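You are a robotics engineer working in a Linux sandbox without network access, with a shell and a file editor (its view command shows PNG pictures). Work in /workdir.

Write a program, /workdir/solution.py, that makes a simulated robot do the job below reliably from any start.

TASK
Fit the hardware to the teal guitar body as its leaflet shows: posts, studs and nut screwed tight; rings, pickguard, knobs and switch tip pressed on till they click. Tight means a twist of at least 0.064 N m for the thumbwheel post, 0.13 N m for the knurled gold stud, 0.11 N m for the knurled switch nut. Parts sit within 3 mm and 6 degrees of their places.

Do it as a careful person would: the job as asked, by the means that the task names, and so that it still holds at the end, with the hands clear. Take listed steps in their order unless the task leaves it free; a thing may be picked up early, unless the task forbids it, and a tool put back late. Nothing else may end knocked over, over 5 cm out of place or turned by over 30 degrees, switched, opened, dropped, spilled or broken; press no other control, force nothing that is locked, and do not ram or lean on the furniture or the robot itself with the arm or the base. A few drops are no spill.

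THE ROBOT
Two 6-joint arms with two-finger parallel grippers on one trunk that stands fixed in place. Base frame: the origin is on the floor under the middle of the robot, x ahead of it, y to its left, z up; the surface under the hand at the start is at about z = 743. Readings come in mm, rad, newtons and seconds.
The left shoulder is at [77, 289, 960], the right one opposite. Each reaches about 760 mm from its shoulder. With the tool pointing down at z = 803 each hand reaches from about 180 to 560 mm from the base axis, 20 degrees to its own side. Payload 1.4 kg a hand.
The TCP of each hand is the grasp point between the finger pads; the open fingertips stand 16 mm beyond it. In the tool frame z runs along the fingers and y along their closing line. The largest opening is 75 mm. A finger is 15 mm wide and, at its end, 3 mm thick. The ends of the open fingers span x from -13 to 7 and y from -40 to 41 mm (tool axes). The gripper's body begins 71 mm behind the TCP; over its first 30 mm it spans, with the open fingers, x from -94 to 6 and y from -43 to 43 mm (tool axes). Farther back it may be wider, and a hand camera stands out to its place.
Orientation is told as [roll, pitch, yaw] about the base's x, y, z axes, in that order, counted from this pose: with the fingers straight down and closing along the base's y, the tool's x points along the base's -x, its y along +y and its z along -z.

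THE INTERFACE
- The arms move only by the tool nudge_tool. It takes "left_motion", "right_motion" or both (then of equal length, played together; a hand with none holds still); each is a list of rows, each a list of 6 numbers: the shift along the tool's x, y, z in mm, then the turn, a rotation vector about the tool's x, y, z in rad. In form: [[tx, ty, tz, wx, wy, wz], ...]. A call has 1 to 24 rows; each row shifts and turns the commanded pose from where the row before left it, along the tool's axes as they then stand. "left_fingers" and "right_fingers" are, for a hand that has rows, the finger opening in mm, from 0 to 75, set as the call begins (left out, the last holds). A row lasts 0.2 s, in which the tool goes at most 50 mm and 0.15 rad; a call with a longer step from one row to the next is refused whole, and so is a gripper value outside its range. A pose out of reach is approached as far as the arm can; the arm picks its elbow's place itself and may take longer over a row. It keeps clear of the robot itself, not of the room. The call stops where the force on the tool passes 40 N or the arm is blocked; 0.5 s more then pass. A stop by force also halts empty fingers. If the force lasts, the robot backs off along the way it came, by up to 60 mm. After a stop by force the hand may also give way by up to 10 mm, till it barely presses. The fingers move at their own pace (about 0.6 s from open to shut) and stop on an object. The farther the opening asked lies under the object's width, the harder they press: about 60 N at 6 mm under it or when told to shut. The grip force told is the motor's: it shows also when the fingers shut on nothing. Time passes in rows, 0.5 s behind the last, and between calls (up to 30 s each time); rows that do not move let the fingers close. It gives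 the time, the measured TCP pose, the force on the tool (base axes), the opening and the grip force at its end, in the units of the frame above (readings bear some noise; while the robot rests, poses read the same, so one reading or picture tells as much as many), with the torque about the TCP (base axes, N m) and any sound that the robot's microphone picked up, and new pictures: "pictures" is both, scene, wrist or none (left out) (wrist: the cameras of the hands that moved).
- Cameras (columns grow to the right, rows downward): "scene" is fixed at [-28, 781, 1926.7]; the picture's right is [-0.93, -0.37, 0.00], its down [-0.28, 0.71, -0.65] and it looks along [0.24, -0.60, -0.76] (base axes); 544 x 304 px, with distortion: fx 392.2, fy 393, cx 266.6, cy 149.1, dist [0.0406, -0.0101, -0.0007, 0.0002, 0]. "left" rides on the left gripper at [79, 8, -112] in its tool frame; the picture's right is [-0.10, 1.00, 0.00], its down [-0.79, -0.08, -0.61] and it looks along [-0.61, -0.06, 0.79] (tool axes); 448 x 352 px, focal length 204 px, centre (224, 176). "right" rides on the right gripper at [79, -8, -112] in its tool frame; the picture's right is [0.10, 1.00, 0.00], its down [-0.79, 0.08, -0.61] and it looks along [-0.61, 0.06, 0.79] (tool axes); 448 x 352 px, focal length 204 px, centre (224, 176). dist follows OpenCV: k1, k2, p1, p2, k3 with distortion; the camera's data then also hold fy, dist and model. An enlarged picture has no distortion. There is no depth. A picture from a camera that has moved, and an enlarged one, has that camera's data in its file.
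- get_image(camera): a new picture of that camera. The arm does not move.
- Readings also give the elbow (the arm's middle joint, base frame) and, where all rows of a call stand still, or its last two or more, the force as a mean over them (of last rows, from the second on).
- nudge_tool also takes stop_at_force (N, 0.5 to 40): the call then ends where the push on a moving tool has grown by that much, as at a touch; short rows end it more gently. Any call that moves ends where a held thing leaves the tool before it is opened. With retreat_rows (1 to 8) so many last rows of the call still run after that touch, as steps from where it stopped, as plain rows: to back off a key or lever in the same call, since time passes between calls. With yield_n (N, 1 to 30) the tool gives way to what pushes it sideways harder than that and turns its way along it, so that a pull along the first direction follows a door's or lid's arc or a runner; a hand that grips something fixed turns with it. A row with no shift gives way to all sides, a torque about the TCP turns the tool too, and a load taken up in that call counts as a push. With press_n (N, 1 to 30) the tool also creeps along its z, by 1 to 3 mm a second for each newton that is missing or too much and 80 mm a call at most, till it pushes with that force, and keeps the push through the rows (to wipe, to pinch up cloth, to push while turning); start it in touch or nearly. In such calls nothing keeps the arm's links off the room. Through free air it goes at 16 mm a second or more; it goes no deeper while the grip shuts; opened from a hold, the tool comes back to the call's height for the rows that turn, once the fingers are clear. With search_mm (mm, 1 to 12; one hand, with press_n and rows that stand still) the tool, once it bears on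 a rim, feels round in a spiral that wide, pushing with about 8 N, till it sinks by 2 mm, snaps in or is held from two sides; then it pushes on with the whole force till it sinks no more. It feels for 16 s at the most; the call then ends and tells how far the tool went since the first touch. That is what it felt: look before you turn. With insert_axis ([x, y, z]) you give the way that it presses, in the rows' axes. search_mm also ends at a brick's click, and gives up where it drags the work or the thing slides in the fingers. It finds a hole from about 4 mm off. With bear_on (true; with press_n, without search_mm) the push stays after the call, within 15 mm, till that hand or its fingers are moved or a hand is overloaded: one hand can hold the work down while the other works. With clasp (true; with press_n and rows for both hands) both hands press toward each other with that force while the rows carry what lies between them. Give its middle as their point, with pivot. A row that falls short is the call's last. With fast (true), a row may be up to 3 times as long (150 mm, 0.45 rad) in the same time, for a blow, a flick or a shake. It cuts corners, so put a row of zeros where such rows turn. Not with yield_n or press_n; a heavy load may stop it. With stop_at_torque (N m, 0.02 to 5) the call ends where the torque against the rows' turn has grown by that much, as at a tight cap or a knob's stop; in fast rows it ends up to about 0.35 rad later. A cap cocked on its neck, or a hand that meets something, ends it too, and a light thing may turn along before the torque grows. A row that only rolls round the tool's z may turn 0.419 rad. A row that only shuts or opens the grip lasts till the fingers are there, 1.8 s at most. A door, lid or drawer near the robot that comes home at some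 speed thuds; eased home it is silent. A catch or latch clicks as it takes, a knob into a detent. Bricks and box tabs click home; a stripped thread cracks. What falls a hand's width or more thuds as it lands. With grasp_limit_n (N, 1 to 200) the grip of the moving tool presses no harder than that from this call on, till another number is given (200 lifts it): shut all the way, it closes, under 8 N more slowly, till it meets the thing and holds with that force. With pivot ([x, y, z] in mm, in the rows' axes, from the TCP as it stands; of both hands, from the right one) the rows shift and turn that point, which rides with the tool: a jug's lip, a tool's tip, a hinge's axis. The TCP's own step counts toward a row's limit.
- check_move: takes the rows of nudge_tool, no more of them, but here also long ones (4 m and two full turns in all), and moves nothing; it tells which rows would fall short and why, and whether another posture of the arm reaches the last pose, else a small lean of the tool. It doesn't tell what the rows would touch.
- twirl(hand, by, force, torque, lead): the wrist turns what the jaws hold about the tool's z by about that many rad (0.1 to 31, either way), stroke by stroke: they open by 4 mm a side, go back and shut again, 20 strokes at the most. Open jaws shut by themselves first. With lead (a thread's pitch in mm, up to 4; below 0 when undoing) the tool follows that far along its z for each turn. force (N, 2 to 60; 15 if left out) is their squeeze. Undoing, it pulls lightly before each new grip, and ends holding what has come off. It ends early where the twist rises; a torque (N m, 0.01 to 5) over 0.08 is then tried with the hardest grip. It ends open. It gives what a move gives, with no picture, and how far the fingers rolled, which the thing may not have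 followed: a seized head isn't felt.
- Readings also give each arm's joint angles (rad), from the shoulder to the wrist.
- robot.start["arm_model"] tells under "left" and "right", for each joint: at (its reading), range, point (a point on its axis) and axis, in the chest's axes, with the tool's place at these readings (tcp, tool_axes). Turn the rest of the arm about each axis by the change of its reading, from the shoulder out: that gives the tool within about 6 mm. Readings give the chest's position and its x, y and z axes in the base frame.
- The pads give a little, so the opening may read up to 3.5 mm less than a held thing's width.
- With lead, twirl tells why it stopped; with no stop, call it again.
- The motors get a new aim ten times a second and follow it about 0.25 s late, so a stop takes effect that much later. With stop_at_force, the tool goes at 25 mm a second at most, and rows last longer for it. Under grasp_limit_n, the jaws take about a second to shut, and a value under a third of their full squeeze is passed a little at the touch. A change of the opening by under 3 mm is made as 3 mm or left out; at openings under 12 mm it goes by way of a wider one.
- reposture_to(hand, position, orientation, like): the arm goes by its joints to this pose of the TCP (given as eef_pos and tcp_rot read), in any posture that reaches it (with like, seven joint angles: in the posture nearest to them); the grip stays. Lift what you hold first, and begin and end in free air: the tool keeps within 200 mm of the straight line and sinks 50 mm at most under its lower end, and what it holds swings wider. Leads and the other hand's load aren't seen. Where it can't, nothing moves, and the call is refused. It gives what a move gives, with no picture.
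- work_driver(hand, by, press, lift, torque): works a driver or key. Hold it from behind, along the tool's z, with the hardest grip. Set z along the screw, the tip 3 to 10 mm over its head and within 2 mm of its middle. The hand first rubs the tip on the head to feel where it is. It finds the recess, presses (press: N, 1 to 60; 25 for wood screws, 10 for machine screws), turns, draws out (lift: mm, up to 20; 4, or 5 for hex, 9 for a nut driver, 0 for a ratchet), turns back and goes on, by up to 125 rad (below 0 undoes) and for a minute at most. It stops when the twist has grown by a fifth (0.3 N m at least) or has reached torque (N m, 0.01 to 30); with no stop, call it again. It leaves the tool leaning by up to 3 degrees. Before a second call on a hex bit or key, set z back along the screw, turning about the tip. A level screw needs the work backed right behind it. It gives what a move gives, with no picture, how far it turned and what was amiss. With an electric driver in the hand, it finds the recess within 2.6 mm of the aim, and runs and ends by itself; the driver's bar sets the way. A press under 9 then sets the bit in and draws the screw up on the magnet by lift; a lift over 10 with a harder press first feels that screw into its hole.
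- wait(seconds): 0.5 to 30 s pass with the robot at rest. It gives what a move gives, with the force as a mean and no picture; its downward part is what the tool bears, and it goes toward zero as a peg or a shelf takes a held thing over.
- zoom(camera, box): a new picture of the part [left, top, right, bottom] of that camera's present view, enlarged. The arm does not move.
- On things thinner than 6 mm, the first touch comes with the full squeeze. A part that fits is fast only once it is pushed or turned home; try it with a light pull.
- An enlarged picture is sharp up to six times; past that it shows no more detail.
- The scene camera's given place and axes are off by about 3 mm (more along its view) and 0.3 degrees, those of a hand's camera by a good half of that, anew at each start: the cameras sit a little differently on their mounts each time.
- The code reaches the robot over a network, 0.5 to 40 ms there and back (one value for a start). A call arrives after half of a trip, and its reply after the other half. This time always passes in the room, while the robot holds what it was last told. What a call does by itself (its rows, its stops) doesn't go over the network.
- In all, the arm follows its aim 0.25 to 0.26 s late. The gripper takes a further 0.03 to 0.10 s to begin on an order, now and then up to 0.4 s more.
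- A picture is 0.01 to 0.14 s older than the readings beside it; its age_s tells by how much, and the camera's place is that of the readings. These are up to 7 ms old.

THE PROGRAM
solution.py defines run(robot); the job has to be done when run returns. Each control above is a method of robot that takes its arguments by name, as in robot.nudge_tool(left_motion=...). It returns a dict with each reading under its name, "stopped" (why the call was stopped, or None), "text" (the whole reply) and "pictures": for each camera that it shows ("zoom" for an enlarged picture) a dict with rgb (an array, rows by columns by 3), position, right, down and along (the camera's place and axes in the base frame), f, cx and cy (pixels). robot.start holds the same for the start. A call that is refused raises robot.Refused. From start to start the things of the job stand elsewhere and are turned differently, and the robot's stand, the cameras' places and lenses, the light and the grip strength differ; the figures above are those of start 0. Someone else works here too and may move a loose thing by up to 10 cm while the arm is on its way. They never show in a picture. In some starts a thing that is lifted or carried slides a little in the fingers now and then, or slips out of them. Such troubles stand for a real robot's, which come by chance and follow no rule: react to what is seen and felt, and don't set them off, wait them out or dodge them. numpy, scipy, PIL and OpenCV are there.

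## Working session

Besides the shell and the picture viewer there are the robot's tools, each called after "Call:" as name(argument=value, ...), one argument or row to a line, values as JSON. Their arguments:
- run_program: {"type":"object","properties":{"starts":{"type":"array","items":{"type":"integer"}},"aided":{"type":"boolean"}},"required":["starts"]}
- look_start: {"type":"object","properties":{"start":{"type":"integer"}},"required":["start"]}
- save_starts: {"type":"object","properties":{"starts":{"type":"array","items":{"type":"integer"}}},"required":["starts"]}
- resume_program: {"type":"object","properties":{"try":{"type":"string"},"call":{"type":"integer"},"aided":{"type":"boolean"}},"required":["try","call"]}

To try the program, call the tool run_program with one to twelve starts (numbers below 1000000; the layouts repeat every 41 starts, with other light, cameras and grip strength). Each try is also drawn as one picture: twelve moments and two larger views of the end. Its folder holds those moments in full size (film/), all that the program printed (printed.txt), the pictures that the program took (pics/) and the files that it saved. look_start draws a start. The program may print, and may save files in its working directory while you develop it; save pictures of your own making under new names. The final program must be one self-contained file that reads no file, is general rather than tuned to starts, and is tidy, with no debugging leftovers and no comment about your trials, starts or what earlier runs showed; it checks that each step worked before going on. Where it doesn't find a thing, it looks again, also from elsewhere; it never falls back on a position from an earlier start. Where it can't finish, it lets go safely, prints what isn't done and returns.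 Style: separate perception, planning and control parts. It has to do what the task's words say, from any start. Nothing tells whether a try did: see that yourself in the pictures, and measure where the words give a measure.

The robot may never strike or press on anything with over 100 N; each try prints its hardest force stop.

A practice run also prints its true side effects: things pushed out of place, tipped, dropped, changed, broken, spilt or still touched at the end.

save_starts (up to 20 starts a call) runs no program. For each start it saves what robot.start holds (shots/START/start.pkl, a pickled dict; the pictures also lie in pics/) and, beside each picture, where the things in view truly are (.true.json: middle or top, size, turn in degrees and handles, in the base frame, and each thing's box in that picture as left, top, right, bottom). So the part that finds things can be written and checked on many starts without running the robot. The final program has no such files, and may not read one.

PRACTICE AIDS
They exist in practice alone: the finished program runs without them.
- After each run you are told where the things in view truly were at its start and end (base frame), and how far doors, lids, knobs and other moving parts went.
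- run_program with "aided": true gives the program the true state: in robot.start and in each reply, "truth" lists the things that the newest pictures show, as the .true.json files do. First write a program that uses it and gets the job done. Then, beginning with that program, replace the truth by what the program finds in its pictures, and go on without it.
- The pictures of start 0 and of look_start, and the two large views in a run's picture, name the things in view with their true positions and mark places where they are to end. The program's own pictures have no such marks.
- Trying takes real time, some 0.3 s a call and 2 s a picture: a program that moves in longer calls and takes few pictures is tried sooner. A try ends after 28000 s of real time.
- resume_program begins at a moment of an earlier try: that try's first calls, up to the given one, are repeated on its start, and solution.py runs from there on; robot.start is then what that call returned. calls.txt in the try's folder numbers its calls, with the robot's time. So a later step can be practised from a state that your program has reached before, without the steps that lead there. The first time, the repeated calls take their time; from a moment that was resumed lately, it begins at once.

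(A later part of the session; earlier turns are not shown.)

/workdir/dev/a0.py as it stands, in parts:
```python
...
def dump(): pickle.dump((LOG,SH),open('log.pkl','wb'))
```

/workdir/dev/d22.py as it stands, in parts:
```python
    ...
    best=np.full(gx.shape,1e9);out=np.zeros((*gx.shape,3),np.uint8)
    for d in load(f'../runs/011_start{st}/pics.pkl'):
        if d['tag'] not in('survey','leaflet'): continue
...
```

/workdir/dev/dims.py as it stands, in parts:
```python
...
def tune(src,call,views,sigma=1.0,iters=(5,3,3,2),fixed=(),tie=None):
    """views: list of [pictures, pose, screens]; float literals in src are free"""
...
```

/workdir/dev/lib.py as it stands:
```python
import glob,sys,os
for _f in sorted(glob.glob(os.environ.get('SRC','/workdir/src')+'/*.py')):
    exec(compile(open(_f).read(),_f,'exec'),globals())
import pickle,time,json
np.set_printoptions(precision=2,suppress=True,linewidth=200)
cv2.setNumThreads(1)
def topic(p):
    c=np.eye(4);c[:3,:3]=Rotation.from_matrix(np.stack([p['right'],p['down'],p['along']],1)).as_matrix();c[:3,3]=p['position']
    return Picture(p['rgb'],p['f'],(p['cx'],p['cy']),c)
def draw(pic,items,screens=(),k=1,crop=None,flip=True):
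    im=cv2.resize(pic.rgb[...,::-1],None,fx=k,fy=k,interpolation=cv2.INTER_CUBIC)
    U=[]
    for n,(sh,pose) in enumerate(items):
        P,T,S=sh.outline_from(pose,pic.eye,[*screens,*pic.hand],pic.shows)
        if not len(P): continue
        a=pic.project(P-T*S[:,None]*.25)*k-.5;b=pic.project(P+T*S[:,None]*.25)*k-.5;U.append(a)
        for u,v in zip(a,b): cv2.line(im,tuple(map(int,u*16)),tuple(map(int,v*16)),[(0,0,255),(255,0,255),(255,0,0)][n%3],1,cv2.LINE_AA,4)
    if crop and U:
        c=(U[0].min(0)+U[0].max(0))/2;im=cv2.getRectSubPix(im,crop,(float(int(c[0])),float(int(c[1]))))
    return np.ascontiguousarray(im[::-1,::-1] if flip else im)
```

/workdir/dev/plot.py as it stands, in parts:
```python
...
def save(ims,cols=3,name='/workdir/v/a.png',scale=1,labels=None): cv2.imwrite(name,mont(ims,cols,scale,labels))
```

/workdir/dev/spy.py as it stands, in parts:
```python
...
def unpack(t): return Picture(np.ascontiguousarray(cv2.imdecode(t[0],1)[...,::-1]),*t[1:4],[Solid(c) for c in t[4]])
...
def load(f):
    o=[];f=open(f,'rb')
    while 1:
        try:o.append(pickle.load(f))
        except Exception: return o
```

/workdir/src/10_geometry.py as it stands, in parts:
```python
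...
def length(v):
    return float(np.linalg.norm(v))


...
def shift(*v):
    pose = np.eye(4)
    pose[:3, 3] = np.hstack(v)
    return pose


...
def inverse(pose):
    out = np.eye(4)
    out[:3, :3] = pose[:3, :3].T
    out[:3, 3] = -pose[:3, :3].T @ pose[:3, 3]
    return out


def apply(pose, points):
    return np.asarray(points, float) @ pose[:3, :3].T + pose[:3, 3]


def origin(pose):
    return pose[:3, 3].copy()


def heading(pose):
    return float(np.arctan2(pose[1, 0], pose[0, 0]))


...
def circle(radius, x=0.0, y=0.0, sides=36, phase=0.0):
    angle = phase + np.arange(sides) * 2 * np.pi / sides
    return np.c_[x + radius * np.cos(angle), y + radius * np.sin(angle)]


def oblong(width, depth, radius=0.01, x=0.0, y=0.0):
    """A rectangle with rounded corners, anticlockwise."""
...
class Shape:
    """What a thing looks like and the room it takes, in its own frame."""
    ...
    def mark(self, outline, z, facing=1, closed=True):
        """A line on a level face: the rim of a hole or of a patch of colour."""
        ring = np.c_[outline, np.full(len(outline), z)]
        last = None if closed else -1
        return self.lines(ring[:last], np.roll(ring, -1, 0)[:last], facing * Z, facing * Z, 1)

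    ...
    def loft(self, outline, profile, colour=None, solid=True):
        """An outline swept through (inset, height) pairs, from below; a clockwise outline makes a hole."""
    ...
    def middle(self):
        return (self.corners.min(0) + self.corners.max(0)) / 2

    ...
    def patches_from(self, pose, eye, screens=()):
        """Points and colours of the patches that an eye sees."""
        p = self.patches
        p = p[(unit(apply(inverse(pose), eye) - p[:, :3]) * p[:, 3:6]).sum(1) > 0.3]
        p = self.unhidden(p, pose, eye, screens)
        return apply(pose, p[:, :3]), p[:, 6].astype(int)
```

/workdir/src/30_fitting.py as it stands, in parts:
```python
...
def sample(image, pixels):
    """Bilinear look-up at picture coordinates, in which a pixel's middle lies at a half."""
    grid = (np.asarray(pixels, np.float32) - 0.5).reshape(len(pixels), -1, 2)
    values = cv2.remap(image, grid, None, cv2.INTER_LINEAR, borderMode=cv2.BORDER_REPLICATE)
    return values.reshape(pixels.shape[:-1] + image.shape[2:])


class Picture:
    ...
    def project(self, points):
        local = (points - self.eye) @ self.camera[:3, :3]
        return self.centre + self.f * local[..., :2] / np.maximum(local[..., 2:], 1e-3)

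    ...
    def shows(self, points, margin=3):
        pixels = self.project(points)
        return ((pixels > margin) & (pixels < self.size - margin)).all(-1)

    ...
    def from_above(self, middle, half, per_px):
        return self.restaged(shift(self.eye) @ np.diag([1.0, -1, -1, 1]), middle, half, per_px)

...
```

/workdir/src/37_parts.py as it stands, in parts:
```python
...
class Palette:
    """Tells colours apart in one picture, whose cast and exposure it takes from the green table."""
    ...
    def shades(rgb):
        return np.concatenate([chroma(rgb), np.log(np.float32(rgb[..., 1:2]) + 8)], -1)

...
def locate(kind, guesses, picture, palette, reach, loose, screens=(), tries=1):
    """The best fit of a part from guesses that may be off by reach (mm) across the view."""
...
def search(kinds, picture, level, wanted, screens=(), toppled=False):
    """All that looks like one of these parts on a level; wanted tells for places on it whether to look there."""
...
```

View /workdir/v/a.png

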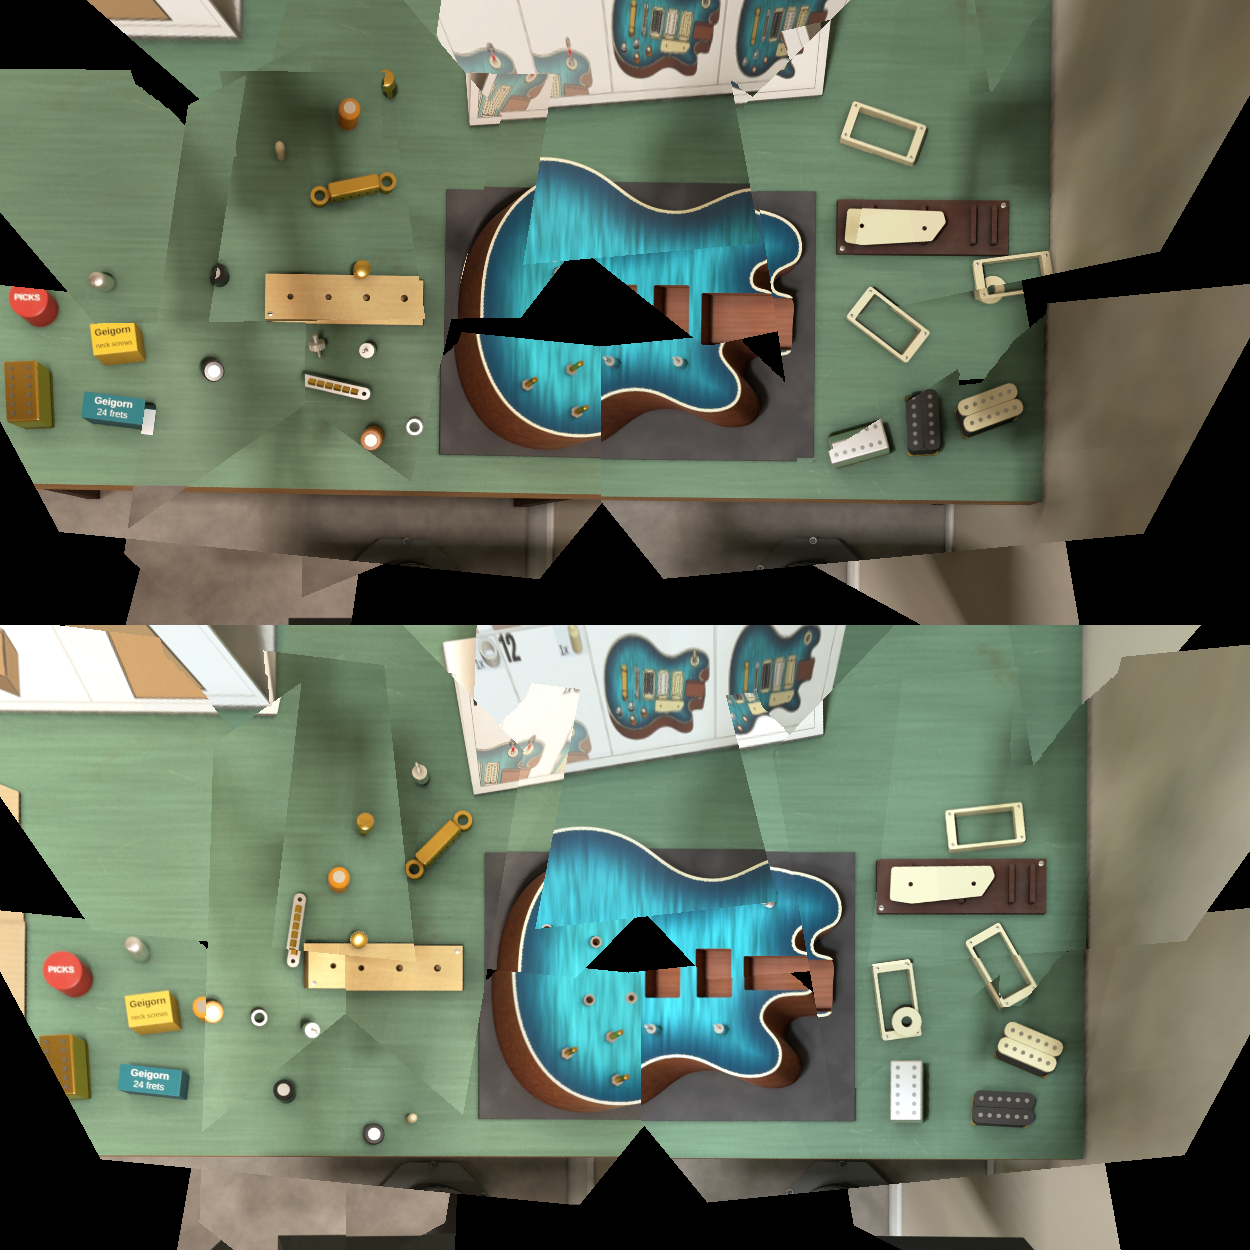

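```bash
cd /workdir/dev && cat > d23.py <<'E'
from spy import *; from plot import *
KINDS=list(dict.fromkeys(k for k,_ in STEPS));out=[]
for st in map(int,sys.argv[2:]):
    F=[]
    for i,d in enumerate(load(f'../runs/011_start{st}/pics.pkl')):
        if d['tag']!='survey': continue
        p=unpack(d['pic']);G=d['G']
        def wanted(P):
            b=apply(inverse(G),P);return ~((abs(b[...,0]+30)<200)&(abs(b[...,1])<150))&(b[...,0]<480)&(P[...,0]>150)&(P[...,0]<830)
        pal=Palette(p)
        for f in search(KINDS,p,G[2,3]-45,wanted):
            sp,c=f.kind.shape.patches_from(f.pose,p.eye,p.hand);m=p.shows(sp)
            ring=np.c_[circle(f.kind.shape.radius+12,*f.middle[:2]),np.full(36,G[2,3]-45)];ring=ring[p.shows(ring)]
            out.append(dict(st=st,i=i,kind=f.kind.name,pose=f.pose,middle=f.middle,support=f.support,share=f.share,hue=f.hue,merit=f.merit,rgb=sample(p.smooth,p.project(sp[m])) if m.any() else np.zeros((0,3)),c=c[m],green=pal.green,around=sample(p.smooth,p.project(ring)),eye=p.eye,truth=d['truth']))
pickle.dump(out,open(sys.argv[1],'wb'))
E
(python d23.py Fa.pkl 1 2 3 & python d23.py Fb.pkl 7 11 15; wait)
cat > d24.py <<'E'
from spy import *
F=pickle.load(open('Fa.pkl','rb'))+pickle.load(open('Fb.pkl','rb'))
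for st in (1,2,3,7,11,15):
    H=[f for f in F if f['st']==st and 'humb' in f['kind']]
    T=[t for t in H[0]['truth'] if 'humb' in t['name']]
    for t in T:
        for f in H:
            if length(f['middle'][:2]-t['centre'][:2])<35:
                s=Palette.shades(f['rgb'][f['c']==f['c'][-1]])-f['green']
                print(st,t['name'][:6],f['i'],f['kind'][:6],'sup %.2f sh %.2f hue %.2f'%(f['support'],f['share'],f['hue']),np.median(s,0),np.median(f['rgb'][f['c']==f['c'][-1]],0).round(),f['green'])
E
python d24.py
```

```text
1 cream  2 silver sup 0.84 sh 1.00 hue 1.00 [0.22 0.11 0.5 ] [245. 245. 220.] [-0.22 -0.22  5.04]
1 cream  2 cream  sup 0.87 sh 1.00 hue 0.81 [0.22 0.11 0.5 ] [245. 245. 220.] [-0.22 -0.22  5.04]
1 cream  4 silver sup 0.79 sh 1.00 hue 1.00 [0.21 0.18 0.62] [242. 242. 232.] [-0.21 -0.22  4.9 ]
1 cream  4 cream  sup 0.84 sh 0.99 hue 0.37 [0.21 0.18 0.62] [242. 242. 232.] [-0.21 -0.22  4.9 ]
1 silver 2 silver sup 0.76 sh 0.89 hue 0.99 [0.29 0.06 0.26] [207. 192. 163.] [-0.22 -0.22  5.04]
1 silver 2 cream  sup 0.51 sh 0.90 hue 0.80 [0.29 0.06 0.26] [207. 192. 163.] [-0.22 -0.22  5.04]
1 silver 4 silver sup 0.91 sh 1.00 hue 0.99 [0.28 0.06 0.41] [208. 193. 164.] [-0.21 -0.22  4.9 ]
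1 silver 4 cream  sup 0.52 sh 1.00 hue 1.00 [0.28 0.06 0.41] [208. 193. 164.] [-0.21 -0.22  4.9 ]
1 black  2 black  sup 0.76 sh 1.00 hue 1.00 [ 0.29  0.11 -0.92] [58. 53. 47.] [-0.22 -0.22  5.04]
1 black  2 cream  sup 0.76 sh 1.00 hue 0.17 [ 0.29  0.11 -0.92] [58. 53. 47.] [-0.22 -0.22  5.04]
1 black  4 black  sup 0.92 sh 1.00 hue 0.45 [ 0.22  0.18 -0.36] [87. 85. 82.] [-0.21 -0.22  4.9 ]
1 black  4 silver sup 0.86 sh 1.00 hue 0.73 [ 0.22  0.18 -0.36] [87. 85. 82.] [-0.21 -0.22  4.9 ]
1 black  4 cream  sup 0.92 sh 1.00 hue 0.13 [ 0.22  0.18 -0.36] [87. 85. 82.] [-0.21 -0.22  4.9 ]
1 thumbw 9 thumbw sup 0.64 sh 1.00 hue 1.00 [0.27 0.08 0.22] [204. 186. 160.] [-0.18 -0.23  5.04]
1 thumbw 10 thumbw sup 0.75 sh 1.00 hue 1.00 [0.27 0.08 0.32] [205. 187. 159.] [-0.18 -0.23  4.96]
1 thumbw 8 thumbw sup 0.72 sh 1.00 hue 1.00 [0.27 0.08 0.31] [210. 191. 165.] [-0.18 -0.23  4.98]
1 thumbw 9 thumbw sup 0.67 sh 0.99 hue 1.00 [0.28 0.07 0.2 ] [200. 182. 155.] [-0.18 -0.23  5.04]
1 thumbw 10 thumbw sup 0.72 sh 0.99 hue 1.00 [0.27 0.09 0.32] [206. 187. 163.] [-0.18 -0.23  4.96]
2 cream  2 silver sup 0.69 sh 1.05 hue 0.64 [0.26 0.02 0.41] [194. 180. 145.] [-0.18 -0.23  4.83]
2 cream  2 cream  sup 0.75 sh 0.99 hue 0.99 [0.26 0.02 0.41] [194. 180. 145.] [-0.18 -0.23  4.83]
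2 cream  4 silver sup 0.87 sh 1.00 hue 0.49 [ 0.25 -0.    0.53] [194. 178. 138.] [-0.17 -0.24  4.69]
2 cream  4 cream  sup 0.91 sh 0.99 hue 1.00 [ 0.25 -0.    0.53] [194. 178. 138.] [-0.17 -0.24  4.69]
2 cream  4 cream  sup 0.51 sh 1.00 hue 0.80 [ 0.24 -0.03  0.51] [191. 174. 130.] [-0.17 -0.24  4.69]
2 cream  4 cream  sup 0.50 sh 0.91 hue 0.80 [ 0.24 -0.02  0.51] [191. 174. 130.] [-0.17 -0.24  4.69]
2 silver 2 silver sup 0.87 sh 1.00 hue 0.93 [0.29 0.05 0.19] [162. 144. 119.] [-0.18 -0.23  4.83]
2 silver 2 cream  sup 0.60 sh 1.00 hue 0.82 [0.29 0.06 0.2 ] [163. 145. 120.] [-0.18 -0.23  4.83]
2 silver 4 silver sup 0.86 sh 1.11 hue 1.00 [0.21 0.21 0.59] [197. 189. 182.] [-0.17 -0.24  4.69]
2 black  2 black  sup 0.80 sh 0.97 hue 0.98 [ 0.26  0.14 -0.69] [60. 54. 49.] [-0.18 -0.23  4.83]
2 black  2 cream  sup 0.79 sh 0.97 hue 0.24 [ 0.26  0.14 -0.68] [61. 55. 49.] [-0.18 -0.23  4.83]
2 black  4 black  sup 0.89 sh 1.00 hue 0.92 [ 0.25  0.16 -0.52] [62. 57. 51.] [-0.17 -0.24  4.69]
2 black  4 cream  sup 0.89 sh 1.00 hue 0.13 [ 0.25  0.16 -0.52] [62. 57. 51.] [-0.17 -0.24  4.69]
2 thumbw 8 thumbw sup 0.80 sh 1.00 hue 1.00 [0.15 0.25 0.57] [255. 255. 255.] [-0.15 -0.25  5.  ]
2 thumbw 10 thumbw sup 0.77 sh 1.00 hue 1.00 [0.21 0.18 0.5 ] [227. 212. 196.] [-0.15 -0.25  4.9 ]
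2 thumbw 11 thumbw sup 0.79 sh 1.00 hue 1.00 [0.15 0.23 0.5 ] [212. 212. 210.] [-0.15 -0.24  4.9 ]
2 thumbw 8 thumbw sup 0.72 sh 0.99 hue 1.00 [0.23 0.15 0.4 ] [231. 214. 194.] [-0.15 -0.25  5.  ]
2 thumbw 9 thumbw sup 0.77 sh 1.00 hue 1.00 [0.22 0.16 0.29] [199. 186. 169.] [-0.16 -0.25  4.98]
2 thumbw 10 thumbw sup 0.82 sh 1.00 hue 0.96 [ 0.28  0.06 -0.  ] [145. 126. 102.] [-0.15 -0.25  4.9 ]
2 thumbw 11 thumbw sup 0.74 sh 1.01 hue 0.93 [0.27 0.05 0.2 ] [177. 156. 127.] [-0.15 -0.24  4.9 ]
3 cream  4 cream  sup 0.84 sh 1.00 hue 1.00 [ 0.32 -0.12  0.01] [146. 127.  90.] [-0.19 -0.21  4.9 ]
3 silver 2 silver sup 0.73 sh 1.00 hue 1.00 [0.25 0.14 0.39] [203. 192. 176.] [-0.2  -0.22  4.91]
3 silver 4 silver sup 0.82 sh 1.00 hue 1.00 [0.23 0.16 0.52] [224. 217. 207.] [-0.19 -0.21  4.9 ]
3 black  2 black  sup 0.79 sh 1.00 hue 1.00 [ 0.27  0.15 -0.81] [57. 52. 48.] [-0.2  -0.22  4.91]
3 black  2 cream  sup 0.79 sh 1.00 hue 0.17 [ 0.27  0.15 -0.81] [57. 53. 49.] [-0.2  -0.22  4.91]
3 black  4 black  sup 0.82 sh 1.00 hue 1.00 [ 0.26  0.13 -0.86] [52. 49. 45.] [-0.19 -0.21  4.9 ]
3 black  4 cream  sup 0.47 sh 1.00 hue 0.85 [ 0.27  0.1  -0.13] [118. 109.  97.] [-0.19 -0.21  4.9 ]
3 thumbw 8 thumbw sup 0.68 sh 0.99 hue 1.00 [0.25 0.14 0.33] [197. 177. 158.] [-0.14 -0.25  4.89]
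3 thumbw 10 thumbw sup 0.86 sh 1.00 hue 1.00 [0.21 0.2  0.64] [248. 232. 221.] [-0.15 -0.25  4.84]
3 thumbw 11 thumbw sup 0.79 sh 1.00 hue 1.00 [0.27 0.1  0.23] [204. 181. 156.] [-0.15 -0.24  5.01]
7 cream  4 cream  sup 0.79 sh 1.00 hue 1.00 [ 0.33 -0.12  0.08] [155. 135.  92.] [-0.2  -0.24  4.88]
7 silver 2 silver sup 0.88 sh 1.00 hue 1.00 [0.24 0.14 0.43] [217. 210. 189.] [-0.21 -0.24  4.95]
7 silver 2 cream  sup 0.55 sh 1.00 hue 0.49 [0.24 0.14 0.43] [217. 209. 189.] [-0.21 -0.24  4.95]
7 silver 4 silver sup 0.87 sh 1.24 hue 1.00 [0.24 0.13 0.42] [200. 192. 172.] [-0.2  -0.24  4.88]
7 silver 4 cream  sup 0.60 sh 1.20 hue 0.46 [0.24 0.13 0.42] [200. 192. 172.] [-0.2  -0.24  4.88]
7 black  4 black  sup 0.73 sh 0.99 hue 1.00 [ 0.27  0.1  -0.89] [50. 46. 38.] [-0.2  -0.24  4.88]
7 thumbw 8 thumbw sup 0.71 sh 1.00 hue 1.00 [0.26 0.1  0.32] [201. 190. 163.] [-0.21 -0.24  4.96]
7 thumbw 9 thumbw sup 0.74 sh 1.00 hue 1.00 [0.27 0.08 0.2 ] [178. 168. 142.] [-0.21 -0.24  4.97]
7 thumbw 10 thumbw sup 0.77 sh 1.00 hue 0.99 [0.28 0.07 0.19] [187. 173. 143.] [-0.2  -0.24  5.01]
7 thumbw 8 thumbw sup 0.58 sh 1.00 hue 1.00 [0.24 0.14 0.42] [217. 210. 190.] [-0.21 -0.24  4.96]
7 thumbw 10 thumbw sup 0.77 sh 1.00 hue 1.00 [0.2  0.24 0.56] [255. 255. 255.] [-0.2  -0.24  5.01]
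7 thumbw 11 thumbw sup 0.74 sh 1.00 hue 1.00 [0.25 0.12 0.22] [203. 195. 174.] [-0.21 -0.24  5.09]
11 cream  4 cream  sup 0.87 sh 1.00 hue 1.00 [ 0.28 -0.04  0.62] [188. 169. 124.] [-0.17 -0.26  4.55]
11 cream  4 cream  sup 0.47 sh 1.00 hue 0.76 [ 0.28 -0.04  0.61] [187. 167. 122.] [-0.17 -0.26  4.55]
11 silver 2 silver sup 0.83 sh 1.00 hue 0.79 [ 0.33  0.03 -0.07] [122. 104.  83.] [-0.19 -0.25  4.79]
11 silver 2 cream  sup 0.51 sh 1.00 hue 0.88 [ 0.33  0.03 -0.07] [122. 104.  83.] [-0.19 -0.25  4.79]
11 silver 4 silver sup 0.68 sh 1.00 hue 1.00 [0.21 0.22 0.86] [225. 217. 210.] [-0.17 -0.26  4.55]
11 black  2 black  sup 0.75 sh 1.00 hue 0.98 [ 0.31  0.08 -1.13] [36. 31. 25.] [-0.19 -0.25  4.79]
11 black  4 black  sup 0.88 sh 1.00 hue 0.98 [ 0.25  0.17 -0.71] [42. 39. 35.] [-0.17 -0.26  4.55]
11 black  4 black  sup 0.50 sh 1.01 hue 0.80 [ 0.25  0.14 -0.79] [38. 35. 30.] [-0.17 -0.26  4.55]
11 black  4 black  sup 0.48 sh 1.00 hue 0.77 [ 0.25  0.18 -0.58] [49. 45. 42.] [-0.17 -0.26  4.55]
11 black  4 cream  sup 0.88 sh 1.00 hue 0.01 [ 0.25  0.17 -0.71] [42. 39. 35.] [-0.17 -0.26  4.55]
11 thumbw 8 thumbw sup 0.82 sh 1.00 hue 1.00 [0.2  0.2  0.65] [248. 244. 239.] [-0.19 -0.22  4.88]
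11 thumbw 10 thumbw sup 0.83 sh 1.00 hue 1.00 [0.21 0.2  0.64] [250. 245. 240.] [-0.19 -0.22  4.89]
11 thumbw 11 thumbw sup 0.90 sh 1.00 hue 1.00 [0.19 0.22 0.65] [225. 225. 225.] [-0.19 -0.22  4.8 ]
15 cream  4 cream  sup 0.78 sh 1.00 hue 1.00 [ 0.26 -0.05  0.44] [228. 223. 177.] [-0.23 -0.17  5.  ]
15 silver 2 silver sup 0.83 sh 1.00 hue 1.00 [0.24 0.13 0.37] [210. 210. 196.] [-0.24 -0.19  5.01]
15 silver 2 cream  sup 0.60 sh 1.00 hue 0.54 [0.24 0.13 0.37] [210. 210. 196.] [-0.24 -0.19  5.01]
15 silver 4 silver sup 0.76 sh 1.00 hue 1.00 [0.21 0.17 0.55] [240. 247. 247.] [-0.23 -0.17  5.  ]
15 black  2 black  sup 0.79 sh 1.00 hue 1.00 [ 0.29  0.08 -1.04] [48. 45. 39.] [-0.24 -0.19  5.01]
15 black  2 cream  sup 0.79 sh 1.00 hue 0.20 [ 0.29  0.07 -1.  ] [50. 47. 41.] [-0.24 -0.19  5.01]
15 black  4 black  sup 0.83 sh 1.00 hue 1.00 [ 0.25  0.15 -0.66] [69. 68. 66.] [-0.23 -0.17  5.  ]
15 black  4 cream  sup 0.83 sh 1.00 hue 0.06 [ 0.25  0.15 -0.66] [69. 68. 66.] [-0.23 -0.17  5.  ]
15 thumbw 8 thumbw sup 0.72 sh 0.99 hue 1.00 [0.17 0.23 0.45] [255. 255. 255.] [-0.17 -0.23  5.12]
15 thumbw 11 thumbw sup 0.63 sh 1.01 hue 1.00 [0.27 0.09 0.11] [195. 176. 152.] [-0.18 -0.22  5.11]
15 thumbw 8 thumbw sup 0.59 sh 1.00 hue 1.00 [0.26 0.1  0.27] [231. 211. 184.] [-0.17 -0.23  5.12]
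15 thumbw 9 thumbw sup 0.66 sh 0.99 hue 1.00 [0.27 0.08 0.2 ] [214. 196. 166.] [-0.18 -0.23  5.12]
15 thumbw 10 thumbw sup 0.75 sh 0.99 hue 1.00 [0.26 0.07 0.28] [209. 190. 160.] [-0.17 -0.23  5.01]
```

```bash
cd /workdir/dev && cat > d25.py <<'E'
from spy import *; from plot import *
ims=[]
for st in (3,15):
    for d in load(f'../runs/011_start{st}/pics.pkl'):
        if d['tag']!='survey' or d['side']!='left': continue
        p=unpack(d['pic']);G=d['G'];m=origin(G)+[0,345,-35]
        if p.shows(m): ims.append(p.from_above(m,(70,130),.45).rgb[...,::-1])
save(ims,4)
E
python d25.py; cat dims.py
```

```text
from lib import *; import lib,re,inspect
def tune(src,call,views,sigma=1.0,iters=(5,3,3,2),fixed=(),tie=None):
    """views: list of [pictures, pose, screens]; float literals in src are free"""
    lits=[l for l in dict.fromkeys(re.findall(r'(?<![\w.])\d+\.\d+',src)) if l not in fixed]
    x0=np.array([float(l) for l in lits]);x=x0.copy()
    code=compile(re.sub(r'(?<![\w.])\d+\.\d+',lambda m:'_x[%d]'%lits.index(m[0]) if m[0] in lits else m[0],src),'m','exec')
    def build(x,c):
        g=dict(vars(lib));g['_x']=x;exec(code,g);return eval(c,g)
    n=len(x)
    for reach in iters:
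        sh={};D={}
        for c in set(v[3] if len(v)>3 else call for v in views):
            sh[c]=build(x,c);d=[]
            for i in range(n):
                for e in (1e-4,-1e-4):
                    s2=build(x+np.eye(n)[i]*e,c)
                    if len(s2.edges)==len(sh[c].edges): d.append((s2.edges[:,:3]-sh[c].edges[:,:3])/e);break
                else: d.append(sh[c].edges[:,:3]*0)
            D[c]=np.array(d)
        from scipy.spatial import cKDTree
        N=n+6*len(views);Js=[];Ms=[]
        for k,v in enumerate(views):
            c=v[3] if len(v)>3 else call
            m=Matches(sh[c],v[1],v[0],v[2],reach)
            if not m.count: continue
            idx=cKDTree(sh[c].edges[:,:3]).query(apply(inverse(v[1]),m.points))[1]
            J=np.zeros((m.count,N));J[:,:n]=np.einsum('pij,ij->ip',D[c][:,idx],m.slopes@v[1][:3,:3])
            J[:,n+6*k:n+6*k+6]=np.c_[m.slopes,np.cross(m.points-origin(v[1]),m.slopes)];Js.append(J);Ms.append(m)
        pr=np.r_[np.full(n,sigma**-2*30),np.tile(tie or [.1]*3+[300]*3,len(views))];st=np.zeros(N);off=np.r_[x-x0,np.zeros(N-n)]
        for w in np.geomspace(reach,1.2,4):
            H=np.diag(pr);b=-pr*off
            for m,J in zip(Ms,Js):
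                o,wt=m.choose(J@st,w);W=J.T*wt*m.span/3;H=H+W@J;b=b+W@o
            st=np.linalg.solve(H,b)
        x+=st[:n]
        for k,v in enumerate(views):
            d=st[n+6*k:n+6*k+6];v[1]=shift(d[:3])@turn_about(origin(v[1]),d[3:])@v[1]
    new=re.sub(r'(?<![\w.])\d+\.\d+',lambda m:'%.2f'%x[lits.index(m[0])] if m[0] in lits else m[0],src)
    return dict(zip(lits,x.round(2).tolist())),(lambda c=call:build(x,c)),new
def locate(sh,pose,pic,reach=15,yaws=(0,),screens=(),loose=(8,.06)):
    ppm=pic.f/pic.depth(origin(pose))
    F=EdgeField(pic,min(40/sh.radius,2.5)/ppm)
    c=max((F.slide(sh,turn_about(origin(pose),Z*y)@pose,screens,reach) for y in yaws),key=lambda r:r[0])
    return fit(sh,c[1],[pic],screens,loose,reaches=(12,8,4,3))
```

View /workdir/v/a.png

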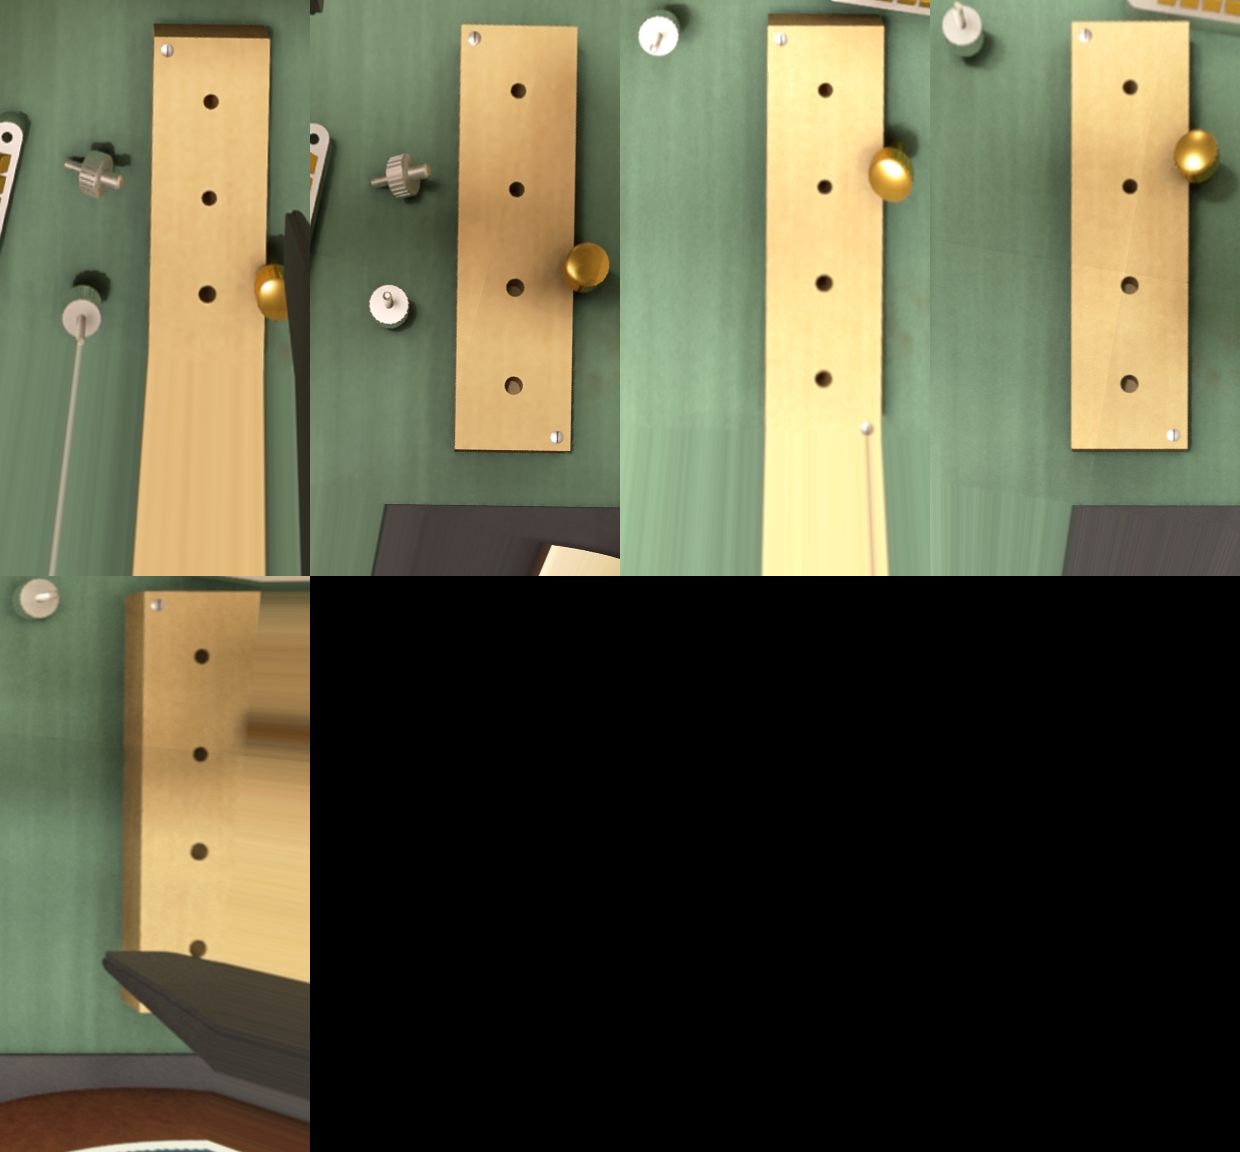

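```bash
cd /workdir/dev && cat > d26.py <<'E'
from spy import *; from plot import *; import dims
src='''
def rack():
    s=Shape(2).loft(oblong(52.0,190.0),[(0,0),(0,14.0)])
    for y in (66.0,22.0): s.mark(circle(3.5,0,y),14.0)
    for y in (-66.0,-22.0): s.mark(circle(4.0,0,y),14.0)
    return s
'''
exec(src);V=[];ims=[]
for st in (1,2,3,7,11,15):
    for d in load(f'../runs/011_start{st}/pics.pkl'):
        if d['tag']!='survey' or d['side']!='left': continue
        p=unpack(d['pic']);G=d['G'];m=origin(G)+[0,345,-45]
        if p.shows(m):
            s=dims.locate(rack(),shift(m),p,30,(-.04,0,.04),loose=((20,20,5),(.004,.004,.1)));print(st,round(s.support,2),origin(s.pose)-origin(G),round(heading(s.pose),3))
            if s.support>.7: V.append([[p],s.pose,[]])
print(dims.tune(src,'rack()',V,sigma=3,fixed=('66.0','22.0'),tie=[.01]*3+[1e5,1e5,100])[0])
E
python d26.py
```

```text
1 0.94 [  3.75 373.87 -47.59] 0.038
1 0.62 [  6.13 346.04 -44.51] 0.039
1 0.98 [  3.85 374.06 -47.48] 0.036
2 0.98 [ 12.33 370.13 -50.31] 0.012
2 0.65 [ 14.06 344.35 -47.75] 0.012
2 0.99 [ 13.61 370.46 -49.86] 0.009
3 0.92 [ 24.33 362.5  -50.57] -0.017
3 0.69 [ 22.81 342.35 -49.12] -0.015
7 0.95 [ 19.83 374.83 -46.18] -0.004
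7 0.6 [ 25.18 344.88 -46.45] -0.005
7 0.49 [ 11.89 366.44 -37.13] -0.008
11 0.97 [ 14.66 371.27 -46.64] 0.016
11 0.84 [ 17.38 366.32 -43.93] 0.013
11 0.99 [ 14.84 367.96 -46.18] 0.013
15 0.9 [ 22.22 368.86 -48.21] -0.006
15 0.8 [ 19.93 365.92 -44.21] -0.002
15 0.95 [ 20.22 372.64 -49.12] -0.009
{'52.0': 52.17, '190.0': 190.23, '14.0': 13.9, '3.5': 3.28, '4.0': 3.85}
```

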